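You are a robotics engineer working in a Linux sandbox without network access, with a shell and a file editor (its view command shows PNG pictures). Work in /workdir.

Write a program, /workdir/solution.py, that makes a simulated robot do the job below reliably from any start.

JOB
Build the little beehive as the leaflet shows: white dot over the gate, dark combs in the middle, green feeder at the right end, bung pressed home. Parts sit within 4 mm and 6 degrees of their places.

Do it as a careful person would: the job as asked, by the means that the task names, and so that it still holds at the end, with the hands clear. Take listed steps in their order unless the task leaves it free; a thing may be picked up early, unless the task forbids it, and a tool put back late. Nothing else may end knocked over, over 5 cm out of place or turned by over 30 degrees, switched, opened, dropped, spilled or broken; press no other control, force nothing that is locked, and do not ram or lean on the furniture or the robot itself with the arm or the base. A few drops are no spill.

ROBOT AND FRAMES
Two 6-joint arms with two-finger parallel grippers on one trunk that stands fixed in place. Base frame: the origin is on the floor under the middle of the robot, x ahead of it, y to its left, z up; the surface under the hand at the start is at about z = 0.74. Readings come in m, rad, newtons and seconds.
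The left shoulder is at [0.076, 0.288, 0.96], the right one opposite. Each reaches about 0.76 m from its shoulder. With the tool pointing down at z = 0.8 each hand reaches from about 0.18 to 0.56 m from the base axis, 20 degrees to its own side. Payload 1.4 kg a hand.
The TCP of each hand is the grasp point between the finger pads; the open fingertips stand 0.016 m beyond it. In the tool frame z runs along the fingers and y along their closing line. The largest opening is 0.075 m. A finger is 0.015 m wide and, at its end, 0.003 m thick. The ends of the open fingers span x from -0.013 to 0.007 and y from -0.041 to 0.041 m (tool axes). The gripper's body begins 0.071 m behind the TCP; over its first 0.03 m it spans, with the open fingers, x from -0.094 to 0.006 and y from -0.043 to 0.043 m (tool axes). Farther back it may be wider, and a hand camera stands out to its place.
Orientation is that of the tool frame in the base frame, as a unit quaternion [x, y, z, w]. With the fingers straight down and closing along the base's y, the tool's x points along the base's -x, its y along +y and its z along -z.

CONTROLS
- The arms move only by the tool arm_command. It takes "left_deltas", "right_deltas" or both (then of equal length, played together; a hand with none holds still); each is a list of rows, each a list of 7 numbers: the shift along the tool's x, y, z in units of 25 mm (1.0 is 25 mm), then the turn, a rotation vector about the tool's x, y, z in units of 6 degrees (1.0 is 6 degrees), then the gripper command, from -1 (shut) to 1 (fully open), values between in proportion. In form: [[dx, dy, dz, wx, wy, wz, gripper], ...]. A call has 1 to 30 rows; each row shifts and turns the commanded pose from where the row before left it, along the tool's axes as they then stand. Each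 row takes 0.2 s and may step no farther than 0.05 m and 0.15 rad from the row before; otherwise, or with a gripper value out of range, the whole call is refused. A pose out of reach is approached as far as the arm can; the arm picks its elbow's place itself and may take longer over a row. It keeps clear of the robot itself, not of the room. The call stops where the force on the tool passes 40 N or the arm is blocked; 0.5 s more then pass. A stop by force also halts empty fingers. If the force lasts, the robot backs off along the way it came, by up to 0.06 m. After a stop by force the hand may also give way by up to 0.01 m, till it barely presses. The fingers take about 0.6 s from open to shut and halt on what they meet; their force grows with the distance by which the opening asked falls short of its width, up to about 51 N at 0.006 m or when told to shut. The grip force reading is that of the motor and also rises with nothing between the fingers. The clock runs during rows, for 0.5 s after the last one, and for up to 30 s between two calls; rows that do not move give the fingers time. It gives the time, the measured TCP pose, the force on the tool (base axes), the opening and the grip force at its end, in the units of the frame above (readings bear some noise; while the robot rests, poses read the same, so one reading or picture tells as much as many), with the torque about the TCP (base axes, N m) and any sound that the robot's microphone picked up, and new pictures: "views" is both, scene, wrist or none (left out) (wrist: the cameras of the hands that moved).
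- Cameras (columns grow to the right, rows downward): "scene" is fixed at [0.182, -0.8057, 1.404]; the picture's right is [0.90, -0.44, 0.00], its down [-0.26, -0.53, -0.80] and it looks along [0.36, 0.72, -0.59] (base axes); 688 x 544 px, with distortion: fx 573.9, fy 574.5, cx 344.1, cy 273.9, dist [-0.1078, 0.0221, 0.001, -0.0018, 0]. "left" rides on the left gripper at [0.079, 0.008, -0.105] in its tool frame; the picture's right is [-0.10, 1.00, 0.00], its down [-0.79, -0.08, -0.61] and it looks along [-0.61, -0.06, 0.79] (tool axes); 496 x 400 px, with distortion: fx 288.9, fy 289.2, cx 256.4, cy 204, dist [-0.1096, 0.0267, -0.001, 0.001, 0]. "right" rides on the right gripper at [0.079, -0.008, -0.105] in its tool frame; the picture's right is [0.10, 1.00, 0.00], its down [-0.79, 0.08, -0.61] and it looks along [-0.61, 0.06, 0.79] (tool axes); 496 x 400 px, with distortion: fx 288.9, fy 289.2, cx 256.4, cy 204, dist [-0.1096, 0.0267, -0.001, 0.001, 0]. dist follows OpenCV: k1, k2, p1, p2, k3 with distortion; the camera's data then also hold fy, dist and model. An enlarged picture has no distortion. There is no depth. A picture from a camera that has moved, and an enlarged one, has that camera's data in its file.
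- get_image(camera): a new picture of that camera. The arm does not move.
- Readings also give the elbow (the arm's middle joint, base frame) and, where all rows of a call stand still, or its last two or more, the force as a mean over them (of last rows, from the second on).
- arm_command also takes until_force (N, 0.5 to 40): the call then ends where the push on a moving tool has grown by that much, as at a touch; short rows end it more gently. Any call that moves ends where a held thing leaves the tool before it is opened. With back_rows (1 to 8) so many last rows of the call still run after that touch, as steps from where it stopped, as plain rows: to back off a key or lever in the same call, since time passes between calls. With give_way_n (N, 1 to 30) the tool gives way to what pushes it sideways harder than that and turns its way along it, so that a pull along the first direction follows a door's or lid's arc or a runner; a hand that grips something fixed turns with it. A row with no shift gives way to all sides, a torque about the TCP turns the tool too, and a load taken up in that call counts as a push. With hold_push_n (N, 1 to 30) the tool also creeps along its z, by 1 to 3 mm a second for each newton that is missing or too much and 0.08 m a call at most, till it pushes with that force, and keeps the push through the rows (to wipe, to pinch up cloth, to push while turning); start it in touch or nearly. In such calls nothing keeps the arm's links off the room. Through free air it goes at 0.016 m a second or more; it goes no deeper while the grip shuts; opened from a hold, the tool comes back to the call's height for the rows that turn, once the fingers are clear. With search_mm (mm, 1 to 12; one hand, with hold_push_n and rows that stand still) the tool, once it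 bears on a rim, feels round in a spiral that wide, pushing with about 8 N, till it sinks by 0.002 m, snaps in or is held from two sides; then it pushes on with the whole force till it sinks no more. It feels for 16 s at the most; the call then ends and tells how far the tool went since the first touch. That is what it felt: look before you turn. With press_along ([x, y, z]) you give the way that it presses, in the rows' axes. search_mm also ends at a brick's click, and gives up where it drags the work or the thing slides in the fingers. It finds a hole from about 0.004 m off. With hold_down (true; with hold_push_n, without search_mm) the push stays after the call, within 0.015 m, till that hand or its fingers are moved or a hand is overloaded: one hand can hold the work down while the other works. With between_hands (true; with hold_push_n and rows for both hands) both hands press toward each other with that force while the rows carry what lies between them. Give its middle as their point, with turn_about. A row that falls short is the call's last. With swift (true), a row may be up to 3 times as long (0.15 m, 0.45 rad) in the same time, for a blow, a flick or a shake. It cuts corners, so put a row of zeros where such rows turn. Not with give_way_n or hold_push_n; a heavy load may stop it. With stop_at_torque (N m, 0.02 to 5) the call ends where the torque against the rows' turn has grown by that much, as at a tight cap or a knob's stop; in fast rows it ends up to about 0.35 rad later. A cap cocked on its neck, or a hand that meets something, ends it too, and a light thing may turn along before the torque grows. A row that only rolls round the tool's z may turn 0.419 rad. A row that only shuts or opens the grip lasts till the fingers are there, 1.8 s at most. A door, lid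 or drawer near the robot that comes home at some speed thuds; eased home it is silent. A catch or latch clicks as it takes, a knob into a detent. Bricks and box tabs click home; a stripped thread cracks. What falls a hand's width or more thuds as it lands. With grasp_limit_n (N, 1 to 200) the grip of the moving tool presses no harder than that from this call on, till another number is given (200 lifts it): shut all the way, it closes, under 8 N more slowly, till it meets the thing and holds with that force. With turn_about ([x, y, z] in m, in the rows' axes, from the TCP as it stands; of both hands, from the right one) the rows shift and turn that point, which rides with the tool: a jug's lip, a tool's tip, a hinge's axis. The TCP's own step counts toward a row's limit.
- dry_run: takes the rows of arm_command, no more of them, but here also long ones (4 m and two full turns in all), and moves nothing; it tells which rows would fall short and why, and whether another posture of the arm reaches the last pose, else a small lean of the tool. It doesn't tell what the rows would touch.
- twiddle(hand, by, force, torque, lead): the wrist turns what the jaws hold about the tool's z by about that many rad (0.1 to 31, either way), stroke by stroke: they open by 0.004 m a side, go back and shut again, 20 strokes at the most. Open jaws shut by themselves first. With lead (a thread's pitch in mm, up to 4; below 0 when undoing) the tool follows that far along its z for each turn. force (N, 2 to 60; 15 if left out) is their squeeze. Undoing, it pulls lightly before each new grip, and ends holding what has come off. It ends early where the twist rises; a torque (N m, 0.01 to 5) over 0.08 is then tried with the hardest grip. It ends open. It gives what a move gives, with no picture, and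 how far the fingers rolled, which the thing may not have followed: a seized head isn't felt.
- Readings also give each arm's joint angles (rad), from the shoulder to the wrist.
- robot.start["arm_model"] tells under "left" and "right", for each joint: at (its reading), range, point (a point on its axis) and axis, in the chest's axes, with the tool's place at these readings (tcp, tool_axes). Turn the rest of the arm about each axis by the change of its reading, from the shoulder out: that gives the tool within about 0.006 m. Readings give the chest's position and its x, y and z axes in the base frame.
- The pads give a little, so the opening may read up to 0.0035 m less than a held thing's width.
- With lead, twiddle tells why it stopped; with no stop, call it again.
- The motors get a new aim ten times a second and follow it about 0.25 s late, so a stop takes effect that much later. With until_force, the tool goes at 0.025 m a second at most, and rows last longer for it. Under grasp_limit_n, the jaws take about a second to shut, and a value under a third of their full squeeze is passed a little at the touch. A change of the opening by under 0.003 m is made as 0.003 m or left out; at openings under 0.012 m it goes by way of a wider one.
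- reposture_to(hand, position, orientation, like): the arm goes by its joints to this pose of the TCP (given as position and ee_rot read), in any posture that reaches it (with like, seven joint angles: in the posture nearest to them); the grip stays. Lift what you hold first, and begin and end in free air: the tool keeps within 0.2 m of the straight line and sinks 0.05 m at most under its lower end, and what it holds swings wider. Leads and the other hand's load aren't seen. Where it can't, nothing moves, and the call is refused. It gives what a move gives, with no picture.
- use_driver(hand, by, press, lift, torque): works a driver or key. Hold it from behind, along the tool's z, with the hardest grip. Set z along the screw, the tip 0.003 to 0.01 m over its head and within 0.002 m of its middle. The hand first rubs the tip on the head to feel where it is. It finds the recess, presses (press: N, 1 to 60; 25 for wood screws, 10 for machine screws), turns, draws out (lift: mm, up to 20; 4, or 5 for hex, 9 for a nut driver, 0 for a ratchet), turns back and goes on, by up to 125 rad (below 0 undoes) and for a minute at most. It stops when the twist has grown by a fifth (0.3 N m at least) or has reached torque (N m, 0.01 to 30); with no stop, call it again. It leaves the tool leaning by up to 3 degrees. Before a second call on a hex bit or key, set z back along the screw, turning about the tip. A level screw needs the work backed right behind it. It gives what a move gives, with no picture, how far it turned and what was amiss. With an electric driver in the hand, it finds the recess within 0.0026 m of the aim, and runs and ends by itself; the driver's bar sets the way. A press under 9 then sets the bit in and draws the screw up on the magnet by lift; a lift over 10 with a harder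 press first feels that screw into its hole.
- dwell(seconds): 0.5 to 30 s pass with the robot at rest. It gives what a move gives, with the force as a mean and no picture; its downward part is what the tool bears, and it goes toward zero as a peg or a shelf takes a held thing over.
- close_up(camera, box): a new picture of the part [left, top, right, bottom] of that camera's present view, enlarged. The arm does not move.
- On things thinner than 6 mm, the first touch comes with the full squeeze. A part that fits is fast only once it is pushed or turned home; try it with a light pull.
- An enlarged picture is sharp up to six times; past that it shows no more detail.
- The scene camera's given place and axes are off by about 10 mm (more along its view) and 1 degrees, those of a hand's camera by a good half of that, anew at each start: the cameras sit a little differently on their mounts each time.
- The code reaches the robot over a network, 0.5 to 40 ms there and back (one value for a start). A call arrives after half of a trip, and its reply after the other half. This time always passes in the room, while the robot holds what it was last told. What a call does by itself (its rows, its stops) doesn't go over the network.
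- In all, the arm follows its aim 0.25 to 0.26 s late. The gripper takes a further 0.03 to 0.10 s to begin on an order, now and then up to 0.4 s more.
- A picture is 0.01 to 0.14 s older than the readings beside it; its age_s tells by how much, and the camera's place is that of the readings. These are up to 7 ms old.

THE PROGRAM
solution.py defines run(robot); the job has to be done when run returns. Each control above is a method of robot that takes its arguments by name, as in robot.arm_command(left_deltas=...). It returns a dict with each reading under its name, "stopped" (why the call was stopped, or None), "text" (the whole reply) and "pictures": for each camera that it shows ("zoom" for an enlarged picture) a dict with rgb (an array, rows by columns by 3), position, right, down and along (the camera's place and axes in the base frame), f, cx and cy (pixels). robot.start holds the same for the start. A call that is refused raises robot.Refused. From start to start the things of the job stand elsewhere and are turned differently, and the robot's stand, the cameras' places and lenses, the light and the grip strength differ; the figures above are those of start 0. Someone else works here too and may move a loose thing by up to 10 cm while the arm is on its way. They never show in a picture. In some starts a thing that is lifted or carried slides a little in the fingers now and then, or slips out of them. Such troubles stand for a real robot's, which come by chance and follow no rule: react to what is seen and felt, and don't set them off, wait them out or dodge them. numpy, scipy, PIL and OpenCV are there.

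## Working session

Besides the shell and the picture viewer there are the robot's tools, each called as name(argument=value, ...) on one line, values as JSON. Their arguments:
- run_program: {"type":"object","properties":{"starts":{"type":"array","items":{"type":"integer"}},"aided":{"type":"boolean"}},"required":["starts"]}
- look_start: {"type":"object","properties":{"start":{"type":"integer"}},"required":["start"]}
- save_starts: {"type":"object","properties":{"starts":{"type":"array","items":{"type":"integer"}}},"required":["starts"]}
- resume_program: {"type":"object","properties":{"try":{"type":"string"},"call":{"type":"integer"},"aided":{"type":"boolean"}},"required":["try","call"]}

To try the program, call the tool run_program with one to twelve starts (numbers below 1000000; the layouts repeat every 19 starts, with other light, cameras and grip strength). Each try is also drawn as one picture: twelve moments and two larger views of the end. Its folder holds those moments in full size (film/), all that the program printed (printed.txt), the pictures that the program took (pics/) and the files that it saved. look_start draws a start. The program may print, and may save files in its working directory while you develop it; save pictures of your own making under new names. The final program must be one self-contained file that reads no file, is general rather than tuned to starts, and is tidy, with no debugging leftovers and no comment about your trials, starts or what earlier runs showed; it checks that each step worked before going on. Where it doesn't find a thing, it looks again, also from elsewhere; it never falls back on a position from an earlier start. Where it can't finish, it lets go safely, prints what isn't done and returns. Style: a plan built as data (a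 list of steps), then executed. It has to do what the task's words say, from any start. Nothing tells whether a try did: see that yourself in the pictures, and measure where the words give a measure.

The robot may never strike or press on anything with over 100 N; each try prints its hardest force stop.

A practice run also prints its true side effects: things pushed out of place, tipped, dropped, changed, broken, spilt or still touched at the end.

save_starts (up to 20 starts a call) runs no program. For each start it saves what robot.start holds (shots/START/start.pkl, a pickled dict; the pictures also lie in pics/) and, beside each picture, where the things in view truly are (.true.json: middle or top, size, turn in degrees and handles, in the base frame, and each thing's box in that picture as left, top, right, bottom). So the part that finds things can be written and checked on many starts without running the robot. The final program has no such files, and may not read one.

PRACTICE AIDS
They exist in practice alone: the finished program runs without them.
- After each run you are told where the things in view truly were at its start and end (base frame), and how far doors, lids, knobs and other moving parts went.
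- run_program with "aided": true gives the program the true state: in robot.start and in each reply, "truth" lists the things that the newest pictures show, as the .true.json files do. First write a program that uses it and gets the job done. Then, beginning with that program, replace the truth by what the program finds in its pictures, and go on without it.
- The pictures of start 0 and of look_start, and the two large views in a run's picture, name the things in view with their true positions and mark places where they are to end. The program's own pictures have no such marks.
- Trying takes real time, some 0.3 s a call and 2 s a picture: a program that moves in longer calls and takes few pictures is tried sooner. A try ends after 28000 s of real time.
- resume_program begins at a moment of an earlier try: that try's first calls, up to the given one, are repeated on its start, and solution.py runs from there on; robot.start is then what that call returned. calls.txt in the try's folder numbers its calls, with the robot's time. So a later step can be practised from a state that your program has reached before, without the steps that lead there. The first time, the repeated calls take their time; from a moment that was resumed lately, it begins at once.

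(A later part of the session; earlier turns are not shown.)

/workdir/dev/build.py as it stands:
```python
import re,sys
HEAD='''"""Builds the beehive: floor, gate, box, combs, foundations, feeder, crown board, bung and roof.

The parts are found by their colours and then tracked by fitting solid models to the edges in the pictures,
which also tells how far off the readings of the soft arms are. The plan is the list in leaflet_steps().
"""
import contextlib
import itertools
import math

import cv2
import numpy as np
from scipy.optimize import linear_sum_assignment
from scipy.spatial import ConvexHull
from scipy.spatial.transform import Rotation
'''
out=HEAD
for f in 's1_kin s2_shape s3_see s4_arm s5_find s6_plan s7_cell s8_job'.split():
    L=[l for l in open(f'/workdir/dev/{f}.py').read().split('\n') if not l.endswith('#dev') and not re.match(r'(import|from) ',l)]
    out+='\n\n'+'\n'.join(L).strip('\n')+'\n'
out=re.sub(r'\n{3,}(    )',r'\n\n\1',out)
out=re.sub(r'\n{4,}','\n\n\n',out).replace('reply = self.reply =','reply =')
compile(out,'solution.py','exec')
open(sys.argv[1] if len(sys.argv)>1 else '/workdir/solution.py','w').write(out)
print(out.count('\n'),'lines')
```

View /tmp/s.png

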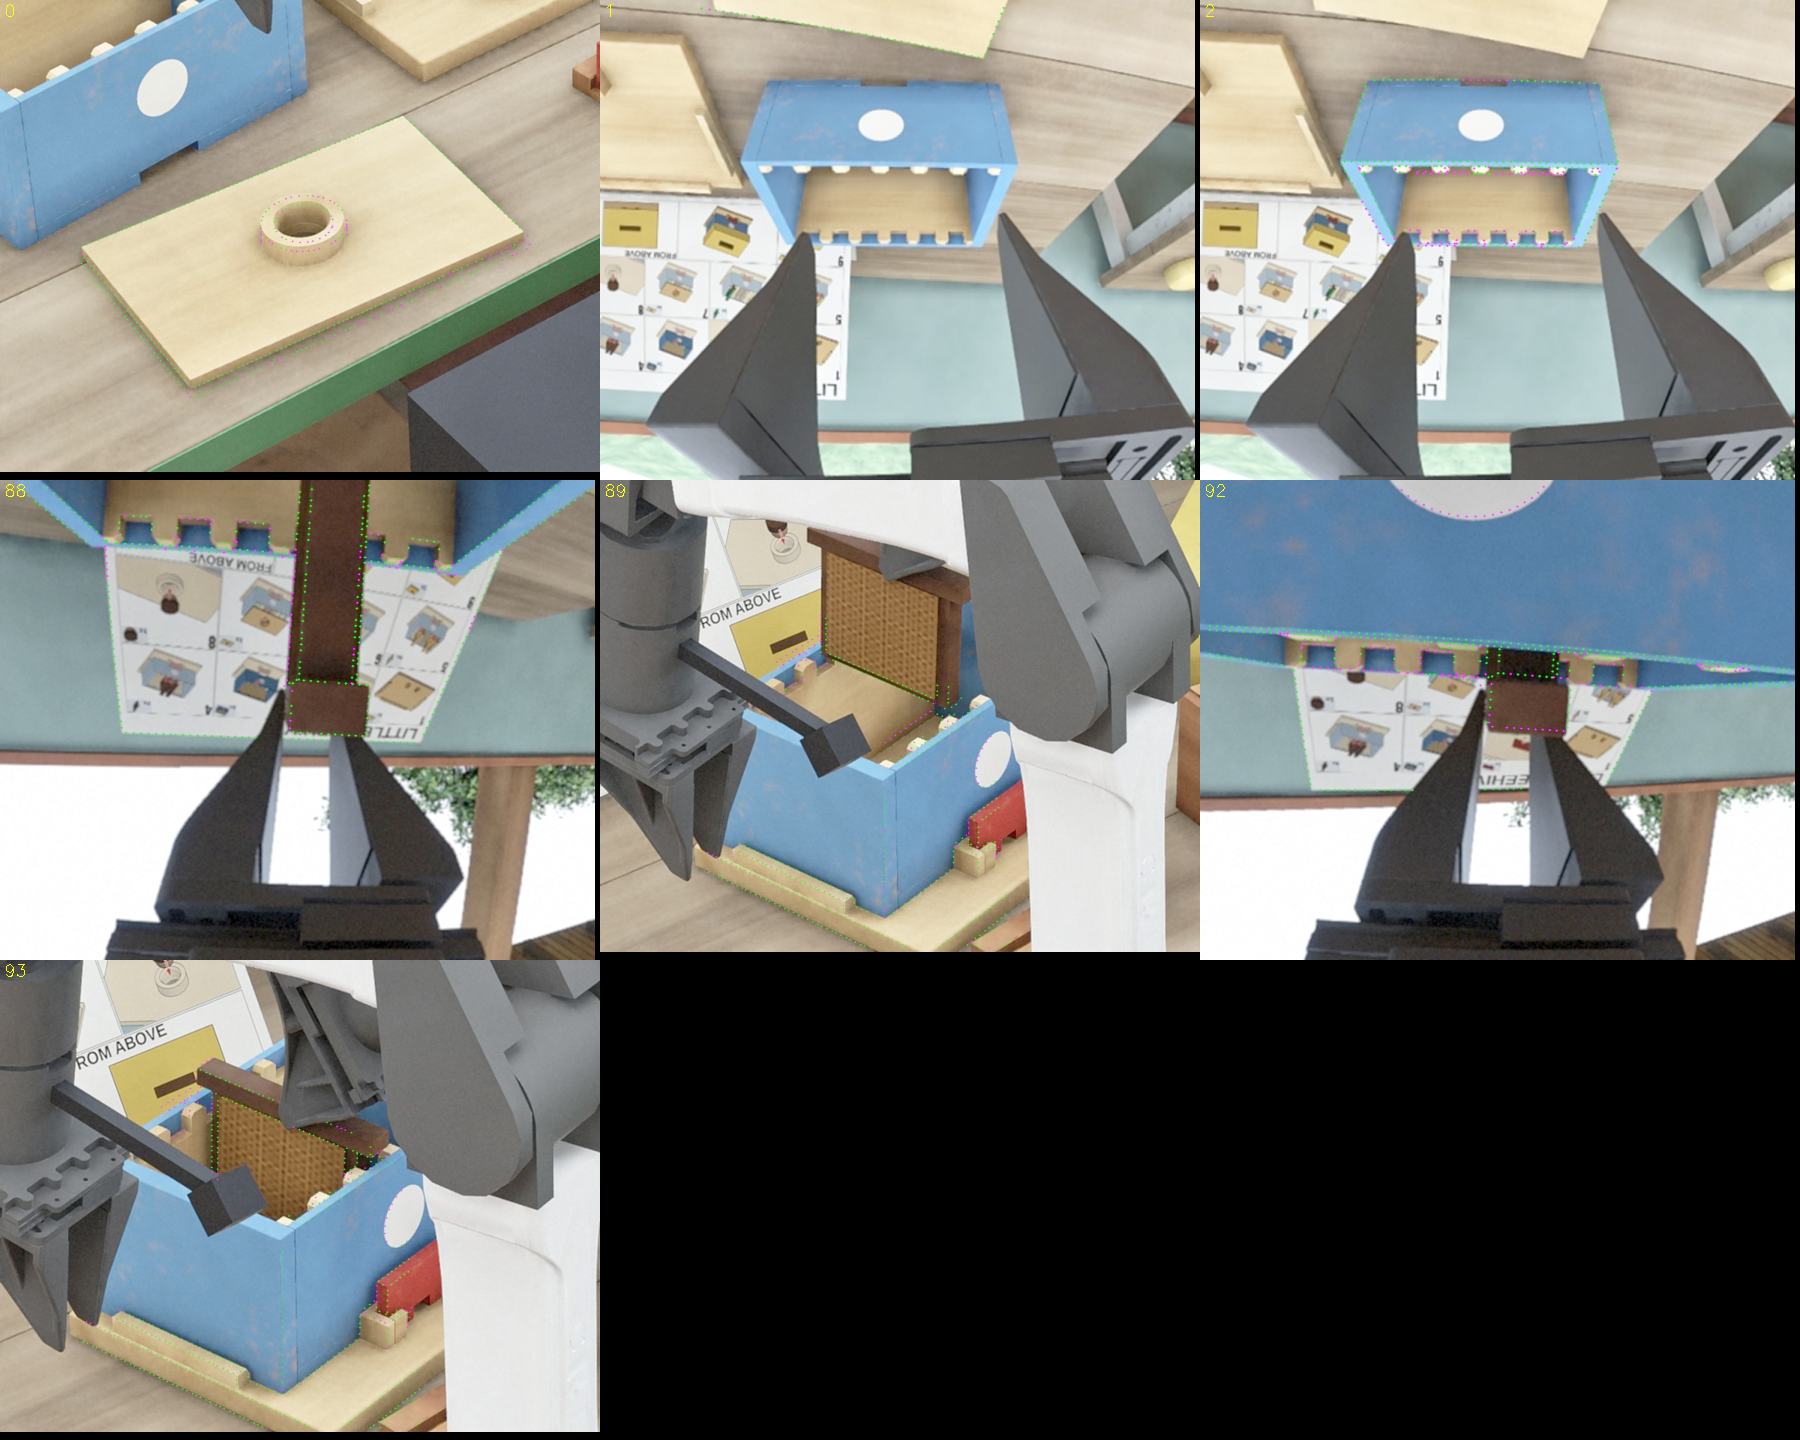

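```bash
cd /workdir/dev; wc -l s?_*.py lab.py build.py; cat s1_kin.py s2_shape.py
```

```text
   172 s1_kin.py
   181 s2_shape.py
   377 s3_see.py
   326 s4_arm.py
   127 s5_find.py
   450 s6_plan.py
   290 s7_cell.py
   405 s8_job.py
    98 lab.py
    25 build.py
  2451 total
import contextlib
import math

import cv2
import numpy as np
from scipy.spatial.transform import Rotation

# ---------------------------------------------------------------- geometry

UP = np.array([0.0, 0.0, 1.0])


def rot(v):
    return cv2.Rodrigues(np.asarray(v, float).reshape(3, 1))[0]


def rotvec(R):
    return Rotation.from_matrix(R).as_rotvec()


def rx(a):
    return rot([a, 0, 0])


def ry(a):
    return rot([0, a, 0])


def rz(a):
    return rot([0, 0, a])


def pose(p=(0, 0, 0), R=None):
    T = np.eye(4)
    T[:3, 3] = p
    if R is not None:
        T[:3, :3] = R
    return T


def flat(x, y, z, yaw):
    return pose((x, y, z), rz(yaw))


def inv(T):
    R = T[:3, :3].T
    return pose(-R @ T[:3, 3], R)


def apply(T, P):
    return np.asarray(P, float) @ T[:3, :3].T + T[:3, 3]


def shifted(T, d):
    return pose(T[:3, 3] + np.asarray(d, float), T[:3, :3])


def yaw_of(T):
    return math.atan2(T[1, 0] - T[0, 1], T[0, 0] + T[1, 1])


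def tilt_of(T):
    return math.acos(min(1.0, max(-1.0, T[2, 2])))


def wrap(a, period=2 * math.pi):
    return (a + period / 2) % period - period / 2


def unit(v):
    v = np.asarray(v, float)
    return v / (np.linalg.norm(v, axis=-1, keepdims=True) + 1e-12)


def gap(A, B):
    """Distance and angle between two poses."""
    return np.linalg.norm(A[:3, 3] - B[:3, 3]), np.linalg.norm(rotvec(A[:3, :3].T @ B[:3, :3]))


def nudge(d):
    return pose(d[:3], rot(d[3:]))


def twist(A, B):
    """The shift and turn, in the axes of one pose, that lead to another."""
    D = inv(A) @ B
    return np.r_[D[:3, 3], rotvec(D[:3, :3])]


def adjoint(T):
    R = T[:3, :3]
    return np.block([[R, np.cross(T[:3, 3], R.T).T], [0 * R, R]])


def blend(A, B, t):
    R = A[:3, :3] @ rot(t * rotvec(A[:3, :3].T @ B[:3, :3]))
    return pose(A[:3, 3] + t * (B[:3, 3] - A[:3, 3]), R)


# ---------------------------------------------------------------- arm kinematics

SIDE = {"left": 1.0, "right": -1.0}
OTHER = {"left": "right", "right": "left"}
UPPER, FORE, BEND, WRIST, HIP = 0.264, 0.2523, 0.24, 0.0744, 0.02
LIMBS = ((UPPER, 42, 0), (FORE, 38, 25), (WRIST, 35, 45))
TCP = np.array([0.044, 0.0, 0.1658])
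LOW = np.array([-2.5, -1.53, 0.24, -1.535, -1.535, -2.059])
HIGH = np.array([2.5, 2.05, 3.05, 1.535, 1.535, 2.059])


def shoulder(hand):
    return np.array([0.06, 0.3 * SIDE[hand], 0.96])


def joints_of(hand, angles):
    """The six moving joints, with the same signs for both arms."""
    s, q = -SIDE[hand], angles
    return np.array([s * q[0], q[1], q[3], q[4], s * (q[5] - math.pi / 2), s * q[6]])


def chain(hand, q):
    """For joint angles (..., 6): the tool pose, and a point on each joint's axis with the axis itself."""
    q = np.asarray(q, float)
    c, s = np.cos(q)[..., None], np.sin(q)[..., None]
    out = c[..., 0, :] * [1, 0, 0] + s[..., 0, :] * [0, 1, 0]
    across = np.cross(UP, out)
    points = [shoulder(hand) + 0 * out, shoulder(hand) + HIP * out]
    for length, a in ((UPPER, q[..., 1:2]), (FORE, q[..., 1:2] + q[..., 2:3] - BEND), (WRIST, q[..., 1:4].sum(-1)[..., None])):
        along = np.sin(a) * out + np.cos(a) * UP
        points.append(points[-1] + length * along)
    hinge = np.cross(across, along)
    y, z = c[..., 4, :] * across + s[..., 4, :] * along, c[..., 4, :] * along - s[..., 4, :] * across
    T = np.zeros(q.shape[:-1] + (4, 4))
    T[..., :3, :3] = np.stack([c[..., 5, :] * hinge + s[..., 5, :] * y, c[..., 5, :] * y - s[..., 5, :] * hinge, z], -1)
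    T[..., :3, 3], T[..., 3, 3] = points[-1] + T[..., :3, :3] @ TCP, 1.0
    return T, np.stack(points + points[-1:], -2), np.stack([UP + 0 * out, across, across, across, hinge, z], -2)


def fk(hand, q):
    return chain(hand, q)[0]


def jacobian(hand, q):
    T, points, axes = chain(hand, q)
    return np.vstack([np.cross(axes, T[:3, 3] - points).T, axes.T])


def ik(hand, T, offset=0.0):
    """Joint readings for tool poses (..., 4, 4), and their least margin to a limit in rad."""
    R = T[..., :3, :3]
    w = T[..., :3, 3] - R @ TCP - shoulder(hand)
    q0 = np.arctan2(w[..., 1], w[..., 0])
    c, s = np.cos(q0)[..., None], np.sin(q0)[..., None]
    out, across, up = c * R[..., 0, :] + s * R[..., 1, :], c * R[..., 1, :] - s * R[..., 0, :], R[..., 2, :]
    pitch = np.arctan2(out[..., 2], up[..., 2]) % (2 * math.pi)
    q4 = -np.arcsin(np.clip(across[..., 2], -1, 1))
    q5 = np.arctan2(across[..., 0], across[..., 1])
    r = np.hypot(w[..., 0], w[..., 1]) - HIP - WRIST * np.sin(pitch)
    z = w[..., 2] - WRIST * np.cos(pitch)
    cosine = (r * r + z * z - UPPER ** 2 - FORE ** 2) / (2 * UPPER * FORE)
    bend = np.arccos(np.clip(cosine, -1, 1))
    q1 = np.arctan2(r, z) - np.arctan2(FORE * np.sin(bend), UPPER + FORE * np.cos(bend))
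    q = np.stack([q0, q1, bend + BEND, pitch - q1 - bend - BEND, q4, q5], -1) - offset
    margin = np.minimum(q - LOW, HIGH - q)
    reserve = UPPER + FORE - np.hypot(r, z) - 0.003  # an arm that is nearly straight cannot be steered
    margin[..., 2] = np.minimum(HIGH[2] - q[..., 2], np.minimum(8 * reserve, 30 * reserve))
    return q, margin.min(-1)


def tool_axes(heading, lean=0.0, side=0.0):
    """Fingers down and leaning towards the heading; the camera trails behind."""
    return rz(heading) @ ry(math.pi - lean) @ rx(side)
from s1_kin import *  #dev
from scipy.spatial import ConvexHull

# ---------------------------------------------------------------- solid models (mm)

TABLE_Z = 0.74
RACK_SLOTS = 41 * (np.arange(6) - 2.5)
ANY, TABLE, PINE, BLUE, YELLOW, RED, GREEN, DARK, TEAK, WHITE, BLACK, WAX, CORK, BAR = range(14)


def block(x, y, z, stuff):
    return np.array([[i, j, k] for i in x for j in y for k in z], float), stuff


def prism(axis, span, outline, stuff):
    """A convex outline in the other two axes, drawn out along the given one."""
    return np.array([np.insert(np.array(p, float), axis, s) for s in span for p in outline]), stuff


def circle(radius, n=24):
    a = 2 * math.pi * np.arange(n + 1) / n
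    return radius * np.c_[np.cos(a), np.sin(a)]


def mirrored(solids, axis):
    flip = np.where(np.arange(3) == axis, -1.0, 1.0)
    return solids + [(v * flip, stuff) for v, stuff in solids]


class Shape:
    """A union of convex solids: can be hit by rays, and knows points along its edges.

    A solid is its corners with one material, or with one for the faces across each axis.
    """

    def __init__(self, solids, spacing=0.0015):
        self.verts = np.vstack([v for v, _ in solids]) / 1000
        planes, owner, edges, first = [], [], [], 0
        for index, (v, _) in enumerate(solids):
            v = v / 1000
            faces = ConvexHull(v).equations
            faces = faces[np.unique(np.round(faces, 5) + 0.0, axis=0, return_index=True)[1]]
            on = np.abs(v @ faces[:, :3].T + faces[:, 3]) < 1e-7
            for i, j in zip(*np.nonzero(np.triu(on.astype(int) @ on.T.astype(int), 1) >= 2)):
                a, b = np.nonzero(on[i] & on[j])[0][:2]
                edges.append((first + i, first + j, len(owner) + a, len(owner) + b))
            planes.append(faces)
            owner += [index] * len(faces)
            first += len(v)
        self.planes, self.owner = np.vstack(planes), np.array(owner)
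        self.starts = np.nonzero(np.diff(self.owner, prepend=-1))[0]
        self.stuff = np.array([np.broadcast_to(stuff, 3) for _, stuff in solids])[self.owner, np.abs(self.planes[:, :3]).argmax(1)]
        self.lo, self.hi = self.verts.min(0), self.verts.max(0)
        self.centre, self.radius = (self.lo + self.hi) / 2, np.linalg.norm(self.hi - self.lo) / 2
        self.corners = block(*zip(self.lo, self.hi), ANY)[0]
        self.edges = np.array(edges)
        start = self.verts[self.edges[:, 0]]
        along = self.verts[self.edges[:, 1]] - start
        count = np.maximum(1, (np.linalg.norm(along, axis=1) / spacing).astype(int))
        edge = np.repeat(np.arange(len(edges)), count)
        part = np.concatenate([(np.arange(n) + 0.5) / n for n in count])
        points = start[edge] + part[:, None] * along[edge]
        normals = self.planes[self.edges[edge, 2:], :3]
        keep = self.depth(points + 5e-5 * normals.sum(1)) > 0
        self.edge, self.part, self.points = edge[keep], part[keep], points[keep]
        self.normals, self.tangent = normals[keep], unit(along)[self.edge]
        turn = np.abs(unit(along) @ unit(along).T)
        joined = np.linalg.norm(self.verts[self.edges[:, :2]][:, None, :, None] - self.verts[self.edges[:, :2]][:, None], axis=-1) < 1e-6
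        curved = (joined.any((2, 3)) & (turn > 0.93) & (turn < 0.995)).any(1)
        self.to_end = (np.minimum(part, 1 - part) * np.linalg.norm(along, axis=1)[edge] + curved[edge])[keep]
        self.spacing = spacing

    def depth(self, P):
        """Roughly the distance of points from the shape; negative inside."""
        d = P @ self.planes[:, :3].T + self.planes[:, 3]
        return np.maximum.reduceat(d, self.starts, axis=1).min(1)

    def hit(self, origin, rays):
        """Distance along each ray and the index of the face that it meets first."""
        a = (self.planes[:, :3] @ origin + self.planes[:, 3]).astype(np.float32)
        b = (rays @ self.planes[:, :3].T).astype(np.float32)
        t = -a / np.where(np.abs(b) < 1e-9, 1e-9, b)
        entering = np.where(b <= -1e-9, t, -9.0)
        enter = np.maximum.reduceat(entering, self.starts, axis=1)
        leave = np.minimum.reduceat(np.where(b > -1e-9, t, 9.0), self.starts, axis=1)
        enter[(enter > leave) | (enter < 0)] = np.inf
        solid = enter.argmin(1)
        face = np.where(self.owner == solid[:, None], entering, -99.0).argmax(1)
        return enter[np.arange(len(rays)), solid], face


def floor_shape():
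    side = prism(1, (-33, 67), [(119.4, 16), (130.2, 16), (130.2, 28), (122.4, 28), (119.4, 23)], PINE)
    back = prism(0, (-90, 90), [(91.3, 16), (102, 16), (102, 28), (94.3, 28), (91.3, 23)], PINE)
    post = [block((36.2, 43.6), (-78.5, -57.5), (16, 36), PINE)]
    for s in (-1, 1):
        cheek = [(4.7, 16), (10.5, 16), (10.5, 36), (6.2, 36), (4.7, 34)]
        post.append(prism(0, (24.2, 36.2), [(-68 + s * y, z) for y, z in cheek], PINE))
    return Shape([block((-131, 131), (-103, 103), (0, 16), PINE), back] + mirrored([side] + post, 0))


def box_shape():
    walls = [block((-104, 104), (67, 73), (0, 110), BLUE), block((-104, 104), (-73, -67), (10, 110), BLUE)]
    walls += mirrored([block((104, 118), (-73, 73), (0, 110), BLUE), block((24.5, 104), (-73, -67), (0, 10), BLUE)], 0)
    teeth = [prism(1, (59, 67), [(x - 7.4, 97), (x + 7.4, 97), (x + 7.4, 107), (x + 4.5, 110), (x - 4.5, 110),
                                 (x - 7.4, 107)], PINE) for x in range(-68, 69, 34)]
    teeth += mirrored([prism(1, (59, 67), [(94.6, 97), (104, 97), (104, 110), (97.5, 110), (94.6, 107)], PINE)], 0)
    ledges = [block((-104, 104), (59, 67), (0, 97), PINE), block((-104, 104), (-67, -59), (10, 97), PINE)]
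    dot = prism(1, (-73.3, -72), circle(20.3)[:-1] + [0, 65.4], WHITE)
    return Shape(walls + ledges + mirrored(teeth, 1) + [dot])


def frame_shape(wood, half):
    bars = [block((-9, 9), (-66, 66), (85, 97), wood), block((-7, 7), (-48, 48), (0, 6), wood)]
    return Shape(bars + mirrored([block((-7, 7), (48, 55), (0, 85), wood)], 1)
                 + [block((-half, half), (-48, 48), (6, 85), (WAX, wood, wood))])


def any_frame_shape():
    return Shape([block((-9, 9), (-66, 66), (85, 97), BAR), block((-7, 7), (-55, 55), (0, 85), ANY)])


def feeder_shape():
    trough = prism(2, (1.5, 70.5), circle(3.5, 16)[:5] + (7.5, 51.5), GREEN)[0]
    trough = np.vstack([trough * (i, j, 1) for i in (-1, 1) for j in (-1, 1)])
    return Shape([block((-9, 9), (-66, 66), (85, 97), GREEN), (trough, GREEN)]
                 + mirrored([block((-6.8, 6.8), (48, 55), (70.5, 85), GREEN)], 1))


def crown_shape():
    outer, inner = circle(26.2), circle(18)
    collar = [prism(2, (8, 24), [outer[k], outer[k + 1], inner[k + 1], inner[k]], PINE) for k in range(24)]
    return Shape([block((-118, 118), (-73, 73), (0, 8), PINE), prism(2, (7, 8.1), inner[:-1], ANY)] + collar)


def roof_shape():
    return Shape([block((-130.3, 130.3), (-85.3, 85.3), (0.2, 64.8), YELLOW), block((-48.7, 48.7), (-10.2, 10.2), (64, 89.7), DARK)])


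def bung_shape():
    return Shape([prism(2, (0, 14), circle(16)[:-1], CORK), prism(2, (14, 30), circle(19)[:-1], DARK)], 0.001)


def gate_shape():
    return Shape([block((-35, 35), (-4, 4), (10, 38), RED)] + mirrored([block((12, 35), (-4, 4), (0, 10), RED)], 0), 0.001)


def holder_shape():
    return Shape([block((-40, 40), (-22, 22), (0, 6), TEAK)] + mirrored([block((-40, 40), (5.5, 22), (6, 16), TEAK)], 1))


def rack_shape():
    rail = [block((-125, 125), (58.5, 70), (70, 94), TEAK)]
    rail += [block((max(x - 10, -125), min(x + 10, 125)), (58.5, 70), (94, 98), TEAK) for x in range(-123, 124, 41)]
    return Shape(mirrored([block((125, 133), (-70, 70), (0, 96), TEAK)], 0) + mirrored(rail, 1))


def finger_shape(sign):
    cuts = [(16, -5.2, 6.9, 0, 2.8), (-12.3, -25.9, 8.3, 0, 6.6), (-49.7, -64.5, 8.9, 3.7, 21.6), (-66, -80, 9, 4.5, 23)]
    rings = [block((x0, x1), (sign * y0, sign * y1), (z,), BLACK)[0] for z, x0, x1, y0, y1 in cuts]
    shape = Shape([(np.vstack(rings[k:k + 2]), BLACK) for k in range(3)], 0.001)
    shape.to_end[shape.points[:, 2] < -0.056] = 0.0  # the roots of the two fingers differ, so their edges are not sought
    return shape


def palm_shape(camera):
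    """The gripper's body and motor, and the camera on its stalk."""
    cube = apply(camera, block((-12.5, 12.5), (-12.5, 12.5), (-25, -0.5), BLACK)[0] / 1000) * 1000
    ends = [block((x,), (y - 6, y + 6), (z - 6, z + 6), BLACK)[0] for x, y, z in ((-16, 0, -114), cube.mean(0))]
    motor = prism(2, (-200, -90), circle(31, 8)[:-1] + [-44, 0], BLACK)
    return Shape([block((-94, 6), (-43, 43), (-92, -64), BLACK), block((-100, -72), (-22, 22), (-118, -92), BLACK),
                  motor, (np.vstack(ends), BLACK), (cube, BLACK)], 0.012)


def link_shape(length, half, nose):
    return Shape([block((-half - nose, half), (-half, half), (-half, 1000 * length + half), ANY)], 0.04)


def leaflet_shape():
    board = prism(0, (-210, 210), [(-96.5, 0), (-93, 0), (55, 263), (52, 265)], WHITE)
    return Shape([board, block((-210, 210), (-90, 96.5), (0, 2), ANY)], 0.003)
```

```bash
cd /workdir/dev; cat s3_see.py
```

```text
from s2_shape import *  #dev

# ---------------------------------------------------------------- pictures


class Body:
    """Something with a pose (a part, a piece of the robot, a camera), riding on its parent if it has one."""

    def __init__(self, name, shape=None, local=None, parent=None):
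        self.name, self.shape, self.local, self.parent = name, shape, local, parent

    @property
    def T(self):
        return self.local if self.parent is None else self.parent.T @ self.local

    @T.setter
    def T(self, T):
        self.local = T if self.parent is None else inv(self.parent.T) @ T

    def attach(self, parent):
        T = self.T
        self.parent = parent
        self.T = T

    def line(self):
        return [self] + ([] if self.parent is None else self.parent.line())

    def link(self):
        """How the pose follows from the body's share of the filter's state."""
        return np.eye(6)

    def correct(self, change, found):
        self.local = self.local @ nudge(change) if found is None else found


class View:
    """One picture, and the camera that took it."""

    def __init__(self, picture, camera):
        self.camera = camera
        self.rgb = np.ascontiguousarray(picture["rgb"][..., :3])
        self.size = np.array(self.rgb.shape[1::-1])
        self.f = np.array([picture["f"], picture.get("fy", picture["f"])])
        self.c = np.array([picture["cx"], picture["cy"]])
        self.dist = np.array(picture.get("dist", np.zeros(5)), float)
        self.soft = cv2.GaussianBlur(self.rgb.astype(np.float32), (0, 0), 0.7)

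    def project(self, P):
        """Pixels and depths of points in the room."""
        Q = apply(inv(self.camera.T), P)
        z = np.maximum(Q[..., 2], 1e-3)
        x, y = np.clip(Q[..., 0] / z, -9, 9), np.clip(Q[..., 1] / z, -9, 9)
        k1, k2, p1, p2 = self.dist[:4]
        r = x * x + y * y
        k = 1 + k1 * r + k2 * r * r
        u = x * k + 2 * p1 * x * y + p2 * (r + 2 * x * x)
        v = y * k + 2 * p2 * x * y + p1 * (r + 2 * y * y)
        return np.stack([u, v], -1) * self.f + self.c, Q[..., 2]

    def rays(self, uv):
        xy = (np.asarray(uv, float) - self.c) / self.f
        xy = cv2.undistortPoints(xy.reshape(-1, 1, 2), np.eye(3), self.dist).reshape(-1, 2)
        return unit(np.c_[xy, np.ones(len(xy))]) @ self.camera.T[:3, :3].T

    def inside(self, uv, border=2):
        return ((uv >= border) & (uv <= self.size - 1 - border)).all(-1)


# Per material: bounds of log(red/green), log(blue/green) and the brightest channel; usual brightness.
PALETTE = {
    ANY: (-9, 9, -9, 9, 0, 255, 130), TABLE: (0.02, 0.28, -0.32, -0.06, 25, 225, 130),
    PINE: (0.0, 0.34, -0.58, -0.16, 45, 255, 200), BLUE: (-0.65, -0.22, 0.10, 0.5, 20, 255, 170),
    YELLOW: (0.0, 0.32, -1.2, -0.45, 40, 255, 180), RED: (0.7, 1.8, -0.35, 0.15, 40, 255, 100),
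    GREEN: (-0.85, -0.2, -0.7, -0.15, 5, 230, 125), DARK: (0.2, 0.62, -0.55, -0.08, 5, 135, 60),
    TEAK: (0.28, 0.62, -0.52, -0.26, 30, 220, 115), WHITE: (-0.08, 0.08, -0.08, 0.08, 110, 255, 250),
    BLACK: (-0.16, 0.08, -0.1, 0.18, 0, 115, 50), WAX: (0.03, 0.45, -1.05, -0.42, 15, 255, 140),
    CORK: (0.1, 0.45, -0.7, -0.25, 30, 230, 130), BAR: (-0.85, 0.62, -0.7, -0.08, 5, 255, 130)}
BOUNDS = np.array([PALETTE[k][:6] for k in range(len(PALETTE))], np.float32)
ALBEDO = np.array([PALETTE[k][6] for k in range(len(PALETTE))], np.float32)


def tones(colour):
    c = np.log(colour + 12)
    return c[..., 0] - c[..., 1], c[..., 2] - c[..., 1], colour.max(-1)


def suits(tone, stuff):
    """How well colours suit a material, from 0 to 1."""
    bounds, off, hue = BOUNDS[stuff], 0.0, np.maximum(0.07, 7 / (tone[2] + 12))
    for k, slack in enumerate((hue, hue, 25.0)):
        off = off + (np.maximum(np.maximum(bounds[..., 2 * k] - tone[k], tone[k] - bounds[..., 2 * k + 1]), 0) / slack) ** 2
    return np.exp(-off)


def sample(image, uv):
    """Bilinear lookup at pixels of shape (n, m, 2)."""
    uv = uv.astype(np.float32)
    return cv2.remap(image, uv[..., 0], uv[..., 1], cv2.INTER_LINEAR, borderMode=cv2.BORDER_REPLICATE)


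def cast(origin, rays, bodies, own=None):
    """Distance, material, normal and body of what each ray meets first; ties go to `own`."""
    n = len(rays)
    best, stuff, normal, who = np.full(n, np.inf), np.full(n, ANY), np.tile(UP, (n, 1)), np.full(n, -1)
    for index, body in enumerate(bodies):
        shape, R = body.shape, body.T[:3, :3]
        o, d = (origin - body.T[:3, 3]) @ R, rays @ R
        with np.errstate(divide="ignore", invalid="ignore"):
            a, b = (shape.lo - 1e-4 - o) / d, (shape.hi + 1e-4 - o) / d
        near = np.nonzero(np.maximum(np.minimum(a, b).max(1), 0) < np.maximum(a, b).min(1))[0]
        if len(near):
            t, face = shape.hit(o, d[near])
            t = t + (0.0 if own is None or body is own else 0.003)
            first = t < best[near]
            near, face = near[first], face[first]
            best[near], stuff[near], who[near] = t[first], shape.stuff[face], index
            normal[near] = shape.planes[face, :3] @ R.T
    return best, stuff, normal, who


class Edges:
    """Points on the edges of a body that a view should show, with what lies on either side."""

    def __init__(self, view, body, bodies, pitch=6.0, most=450):
        self.view, self.body = view, body
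        shape, R, eye = body.shape, body.T[:3, :3], view.camera.T[:3, 3]
        P = apply(body.T, shape.points)
        facing = np.einsum("nij,nj->ni", shape.normals, (eye - P) @ R) > 0
        smooth = (shape.normals[:, 0] * shape.normals[:, 1]).sum(1) > 0.9
        uv, z = view.project(P)
        i = np.nonzero(facing.any(1) & ~(smooth & facing.all(1)) & (z > 0.02) & view.inside(uv, 4))[0]
        step = view.project(P[i] + 1e-4 * shape.tangent[i] @ R.T)[0] - uv[i]
        pixels = np.linalg.norm(step, axis=1) * 1e4
        density = np.minimum(pixels * shape.spacing / pitch, 1.0) * (shape.to_end[i] * pixels > 1.5)
        density *= min(1.0, 2.0 * most / max(density.sum(), 1))
        chosen = np.diff(np.floor(np.cumsum(density) + 0.5), prepend=0) > 0
        i, tangent = i[chosen], unit(step[chosen])
        normal = np.c_[tangent[:, 1], -tangent[:, 0]]
        ray = P[i] - eye
        reach = np.linalg.norm(ray, axis=1)
        aside = 4e-5 * unit(np.cross(shape.tangent[i] @ R.T, ray))
        aside *= np.sign(((view.project(P[i] + aside)[0] - uv[i]) * normal).sum(1))[:, None]
        t, stuff, face, who = (a.reshape(2, len(i), *a.shape[1:]) for a in
                               cast(eye, unit(np.vstack([ray - aside, ray + aside])), bodies, body))
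        on = np.abs(t - reach) < 0.0008
        real = (stuff[0] != stuff[1]) | ((face[0] * face[1]).sum(1) < 0.9) | ~on.all(0)
        seen = on.any(0) & (t.min(0) > reach - 0.0008) & real
        self.index, self.normal, self.uv = i[seen], normal[seen], uv[i[seen]]
        self.points = shape.points[self.index]
        self.stuff, self.face, self.outward = stuff[:, seen], face[:, seen], (1.0 * on[0] - on[1])[seen]
        self.length = (shape.spacing / density[chosen])[seen]
        self.count = len(self.index)

    def match(self, span, keep=5):
        """Finds the likeliest picture edges along each point's normal."""
        view = self.view
        s = np.arange(-span - 3, span + 4)
        line = self.uv[:, None] + s[None, :, None] * self.normal[:, None]
        along = 1.5 * np.c_[-self.normal[:, 1], self.normal[:, 0]][:, None]
        colour = (sample(view.soft, line - along) + sample(view.soft, line) + sample(view.soft, line + along)) / 3
        slope = np.linalg.norm(colour[:, 2:] - colour[:, :-2], axis=2)
        before, middle, after = slope[:, 1:-3], slope[:, 2:-2], slope[:, 3:-1]
        behind, ahead = (colour[:, :-6] + colour[:, 1:-5]) / 2, (colour[:, 6:] + colour[:, 5:-1]) / 2
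        contrast = middle / (np.linalg.norm(colour[:, 3:-3], axis=2) + 40)
        score = contrast ** 2 / (contrast ** 2 + 0.05 ** 2)
        score *= (middle >= before) & (middle > after) & view.inside(line[:, 3:-3], 1)
        score *= self.likeness(behind, ahead)
        place = s[3:-3] + 0.5 * (before - after) / np.minimum(before - 2 * middle + after, -1e-6)
        order = np.argsort(-score, axis=1)[:, :keep]
        self.score = np.take_along_axis(score, order, 1)
        self.place = np.where(self.score > 0, np.take_along_axis(place, order, 1), 0.0)
        self.lit = colour[:, span:span + 7].max((1, 2)) > 45

    def likeness(self, behind, ahead):
        """How well the colours on the two sides suit what should lie there; any background may be in deep shade."""
        sides = (tones(behind), tones(ahead))
        shade = [np.clip((40 - sides[k][2]) / 12, 0, 0.8) * (self.outward == 2 * k - 1)[:, None] for k in (0, 1)]
        own = [np.maximum(suits(sides[k], self.stuff[k][:, None]), shade[k]) for k in (0, 1)]
        result = np.ones(behind.shape[:2])
        for k in (0, 1):
            other = self.stuff[1 - k]
            same = suits(sides[k], other[:, None]) * (~np.isin(other, (ANY, PINE, TABLE)))[:, None]
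            result *= np.where((self.stuff[k] == ANY)[:, None], 1 - 0.8 * same, 0.12 + 0.88 * own[k])
        light = np.log(ALBEDO[self.stuff] * (0.7 + 0.3 * np.clip(self.face[..., 2], 0, 1)))
        expected = np.where((self.stuff == ANY).any(0), 0.0, light[1] - light[0])[:, None]
        wrong = (np.abs(expected) > 0.22) & (expected * (ahead.sum(2) - behind.sum(2)) < 0) & (sum(shade) < 0.4)
        return result * np.where(wrong, 0.15, 1.0)

    def offsets(self):
        """How far each point has moved along its normal since it was matched."""
        uv = self.view.project(apply(self.body.T, self.points))[0]
        return ((uv - self.uv) * self.normal).sum(1)

    def pull(self, sigma):
        """Miss of each point in pixels and its weight, blending the candidates within sigma."""
        miss = self.place - self.offsets()[:, None]
        w = self.score * np.exp(-0.5 * (miss / sigma) ** 2)
        total = w.sum(1)
        return (w * miss).sum(1) / (total + 1e-9), total / (total + 0.15)

    def gradient(self):
        """Pixels along the normal per metre that each point moves in the room, and the points."""
        P = apply(self.body.T, self.points)
        uv = self.view.project(P[:, None] + 1e-5 * np.vstack([np.zeros(3), np.eye(3)]))[0]
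        return ((uv[:, 1:] - uv[:, :1]) * self.normal[:, None]).sum(2) * 1e5, P


def spread(mm, deg):
    """Covariance of a pose in its own axes, from standard deviations."""
    return np.diag(np.r_[np.broadcast_to(mm, 3) / 1000, np.radians(np.broadcast_to(deg, 3))] ** 2)


class Fit:
    """Moves free bodies till the edges of the shown ones lie on the edges in the pictures."""

    def __init__(self, views, shown, bodies, free, cov):
        self.views, self.shown, self.bodies, self.free = views, shown, bodies, free
        self.start = [body.local.copy() for body in free]
        self.root = np.linalg.cholesky(cov + 1e-12 * np.eye(len(cov)))
        self.u, self.H, self.edges = np.zeros(len(cov)), np.eye(len(cov)), []

    def place(self, u):
        """Sets the free bodies to a deviation from their start, counted in standard deviations."""
        self.u = u
        for body, start, d in zip(self.free, self.start, (self.root @ u).reshape(-1, 6)):
            body.local = start @ nudge(d)

    def collect(self, share, least, most):
        """Matches edges anew, searching that share of the doubt about each body's place in each picture."""
        self.edges = []
        for view in self.views:
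            for body in self.shown:
                edges = Edges(view, body, self.bodies)
                if edges.count >= 3:
                    edges.A, edges.scale = self.slopes(edges)
                    doubt = np.percentile(np.linalg.norm(edges.A, axis=1), 75)
                    edges.span = int(max(least, share * min(2.6 * doubt, most)))
                    edges.match(edges.span)
                    self.edges.append(edges)

    def slopes(self, edges):
        """Pixels along each normal per standard deviation of the free bodies, and per metre."""
        g, P = edges.gradient()
        J = np.zeros((edges.count, 6 * len(self.free)))
        riding, looking = edges.body.line(), edges.view.camera.line()
        for k, body in enumerate(self.free):
            sign = (body in riding) - (body in looking)
            if sign:
                T = body.T
                J[:, 6 * k:6 * k + 6] = sign * np.c_[g @ T[:3, :3], np.cross(P - T[:3, 3], g) @ T[:3, :3]]
        return J @ self.root, np.linalg.norm(g, axis=1)

    def vote(self, rng):
        """Tries many places within the doubt and goes to the one that explains the most edges."""
        A, place, score = (np.vstack([getattr(e, name) for e in self.edges]) for name in ("A", "place", "score"))
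        span = np.concatenate([np.full(e.count, e.span) for e in self.edges])
        weight = np.concatenate([np.where(e.stuff[0] != e.stuff[1], 1.0, 0.5) for e in self.edges])
        pick = rng.permutation(len(A))[:500]
        A, place, score, span, weight = A[pick], place[pick], score[pick], span[pick], weight[pick]
        _, size, ways = np.linalg.svd(A, full_matrices=False)
        ways, size = ways[size > 8][:14], size[size > 8][:14]
        if not len(ways):
            return
        A = A @ ways.T

        def rate(U, sigma):
            miss = (place - (U @ A.T)[..., None]).astype(np.float32)
            w = score * np.exp(-0.5 * (miss / sigma[:, None]) ** 2)
            return w.max(2) @ weight - 0.7 * (U * U).sum(1), miss, w

        U = rng.normal(size=(900, len(ways))) * np.linspace(0, 1.4, 900)[:, None]
        U *= np.minimum(1.0, 0.4 * np.linalg.norm(span) / size)
        U = U[np.argsort(-rate(U, np.maximum(2.0, 0.15 * span))[0])[:30]]
        for share in (0.25, 0.2, 0.15, 0.12, 0.09, 0.07, 0.05, 0.03):
            sigma = np.maximum(1.5, share * span)
            _, miss, w = rate(U, sigma)
            total = w.sum(2)
            miss, w = (w * miss).sum(2) / (total + 1e-9), total / (total + 0.15) * weight / sigma ** 2
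            H = (A.T * w[:, None]) @ A + np.eye(len(ways))
            U = U + np.linalg.solve(H, ((w * miss) @ A - U)[..., None])[..., 0]
        self.place(U[rate(U, np.full(len(A), 1.5))[0].argmax()] @ ways)

    def step(self, share):
        """One Gauss-Newton step; candidates count within that share of the searched span.

        Blur and rounded edges let each body look a little swollen or shrunk, which is fitted too.
        """
        H, b = np.eye(len(self.u)), -self.u
        for edges in self.edges:
            sigma = max(1.0, share * edges.span)
            miss, w = edges.pull(sigma)
            w = w * np.minimum(1.0, edges.length / 0.012) / (0.7 * sigma ** 2 + (0.0004 * edges.scale) ** 2)
            swell = edges.outward * np.hypot(0.12, 0.00015 * edges.scale)
            shared, total = edges.A.T @ (w * swell), 1 + w @ swell ** 2
            H = H + edges.A.T @ (edges.A * w[:, None]) - np.outer(shared, shared) / total
            b = b + edges.A.T @ (w * miss) - shared * (w * swell @ miss) / total
        self.H = H
        self.place(self.u + np.linalg.solve(H, b))

    def run(self, span):
        self.collect(1.0, 5, span)
        if self.edges:
            self.vote(np.random.default_rng(0))
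            for share, least, shares in ((0.25, 5, (0.4, 0.3, 0.2, 0.15)), (0.0, 4, (0.3, 0.2, 0.2, 0.2))):
                self.collect(share, least, span)
                for each in shares:
                    self.step(each)
        return self

    def undo(self):
        self.place(0 * self.u)

    def quality(self, body=None, creases=False):
        """The share of the expected outline that was found, and how many points were expected.

        Then the same share for just those edges that tell of the direction in which it is least.
        """
        found, expected = np.zeros((2, 3, 3))
        for edges in self.edges:
            if body in (None, edges.body):
                near = np.abs(edges.place - edges.offsets()[:, None]) < 1.2 + 0.0005 * edges.scale[:, None]
                across = unit(edges.gradient()[0]) * (((edges.stuff[0] != edges.stuff[1]) | creases) & edges.lit)[:, None]
                found += across.T * np.minimum(1.0, 2 * (edges.score * near).max(1)) @ across
                expected += across.T @ across
        least = np.linalg.eigvals(np.linalg.solve(expected + 4 * np.eye(3), found + 4 * np.eye(3))).real.min()
        return np.trace(found) / max(np.trace(expected), 1.0), round(np.trace(expected)), least


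class Belief:
    """A Kalman filter over all that is only roughly known: parts, cameras and the errors of the arms."""

    def __init__(self):
        self.P, self.slots = np.zeros((0, 0)), {}

    def reset(self, body, cov):
        if body not in self.slots:
            self.slots[body] = slice(len(self.P), len(self.P) + len(cov))
            self.P = np.pad(self.P, (0, len(cov)))
        self.fade(body, np.zeros(len(cov)), cov)

    def fade(self, body, keep, cov):
        """Keeps a share of each of a body's errors and adds new doubt."""
        s = self.slots[body]
        self.P[s] *= np.reshape(keep, (-1, 1))
        self.P[:, s] *= keep
        self.P[s, s] += cov

    def links(self, bodies):
        """How the poses of these bodies follow from the filter's state."""
        G = np.zeros((6 * len(bodies), len(self.P)))
        for k, body in enumerate(bodies):
            G[6 * k:6 * k + 6, self.slots[body]] = body.link()
        return G

    def fit(self, views, shown, bodies, span=56):
        involved = [b for body in shown + [view.camera for view in views] for b in body.line()]
        free = [body for body in self.slots if body in involved]
        G = self.links(free)
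        return Fit(views, shown, bodies, free, G @ self.P @ G.T).run(span)

    def absorb(self, fit):
        found = [body.local for body in fit.free]
        fit_u = fit.u
        fit.undo()
        K = np.linalg.solve(fit.root, self.links(fit.free) @ self.P).T
        change = K @ fit_u
        self.P = self.P - K @ (np.eye(len(fit_u)) - np.linalg.inv(fit.H)) @ K.T
        self.P = (self.P + self.P.T) / 2
        for body, s in self.slots.items():
            body.correct(change[s], found[fit.free.index(body)] if body in fit.free else None)
        fit.u = fit_u

    def doubt(self, body, other):
        """Standard deviations of a body's pose as seen from another, in its own axes."""
        free = [b for b in self.slots if (b in body.line()) != (b in other.line())]
        J = np.hstack([(1 if b in body.line() else -1) * adjoint(inv(body.T) @ b.T) for b in free]) @ self.links(free)
        return np.sqrt(np.diag(J @ self.P @ J.T))
```

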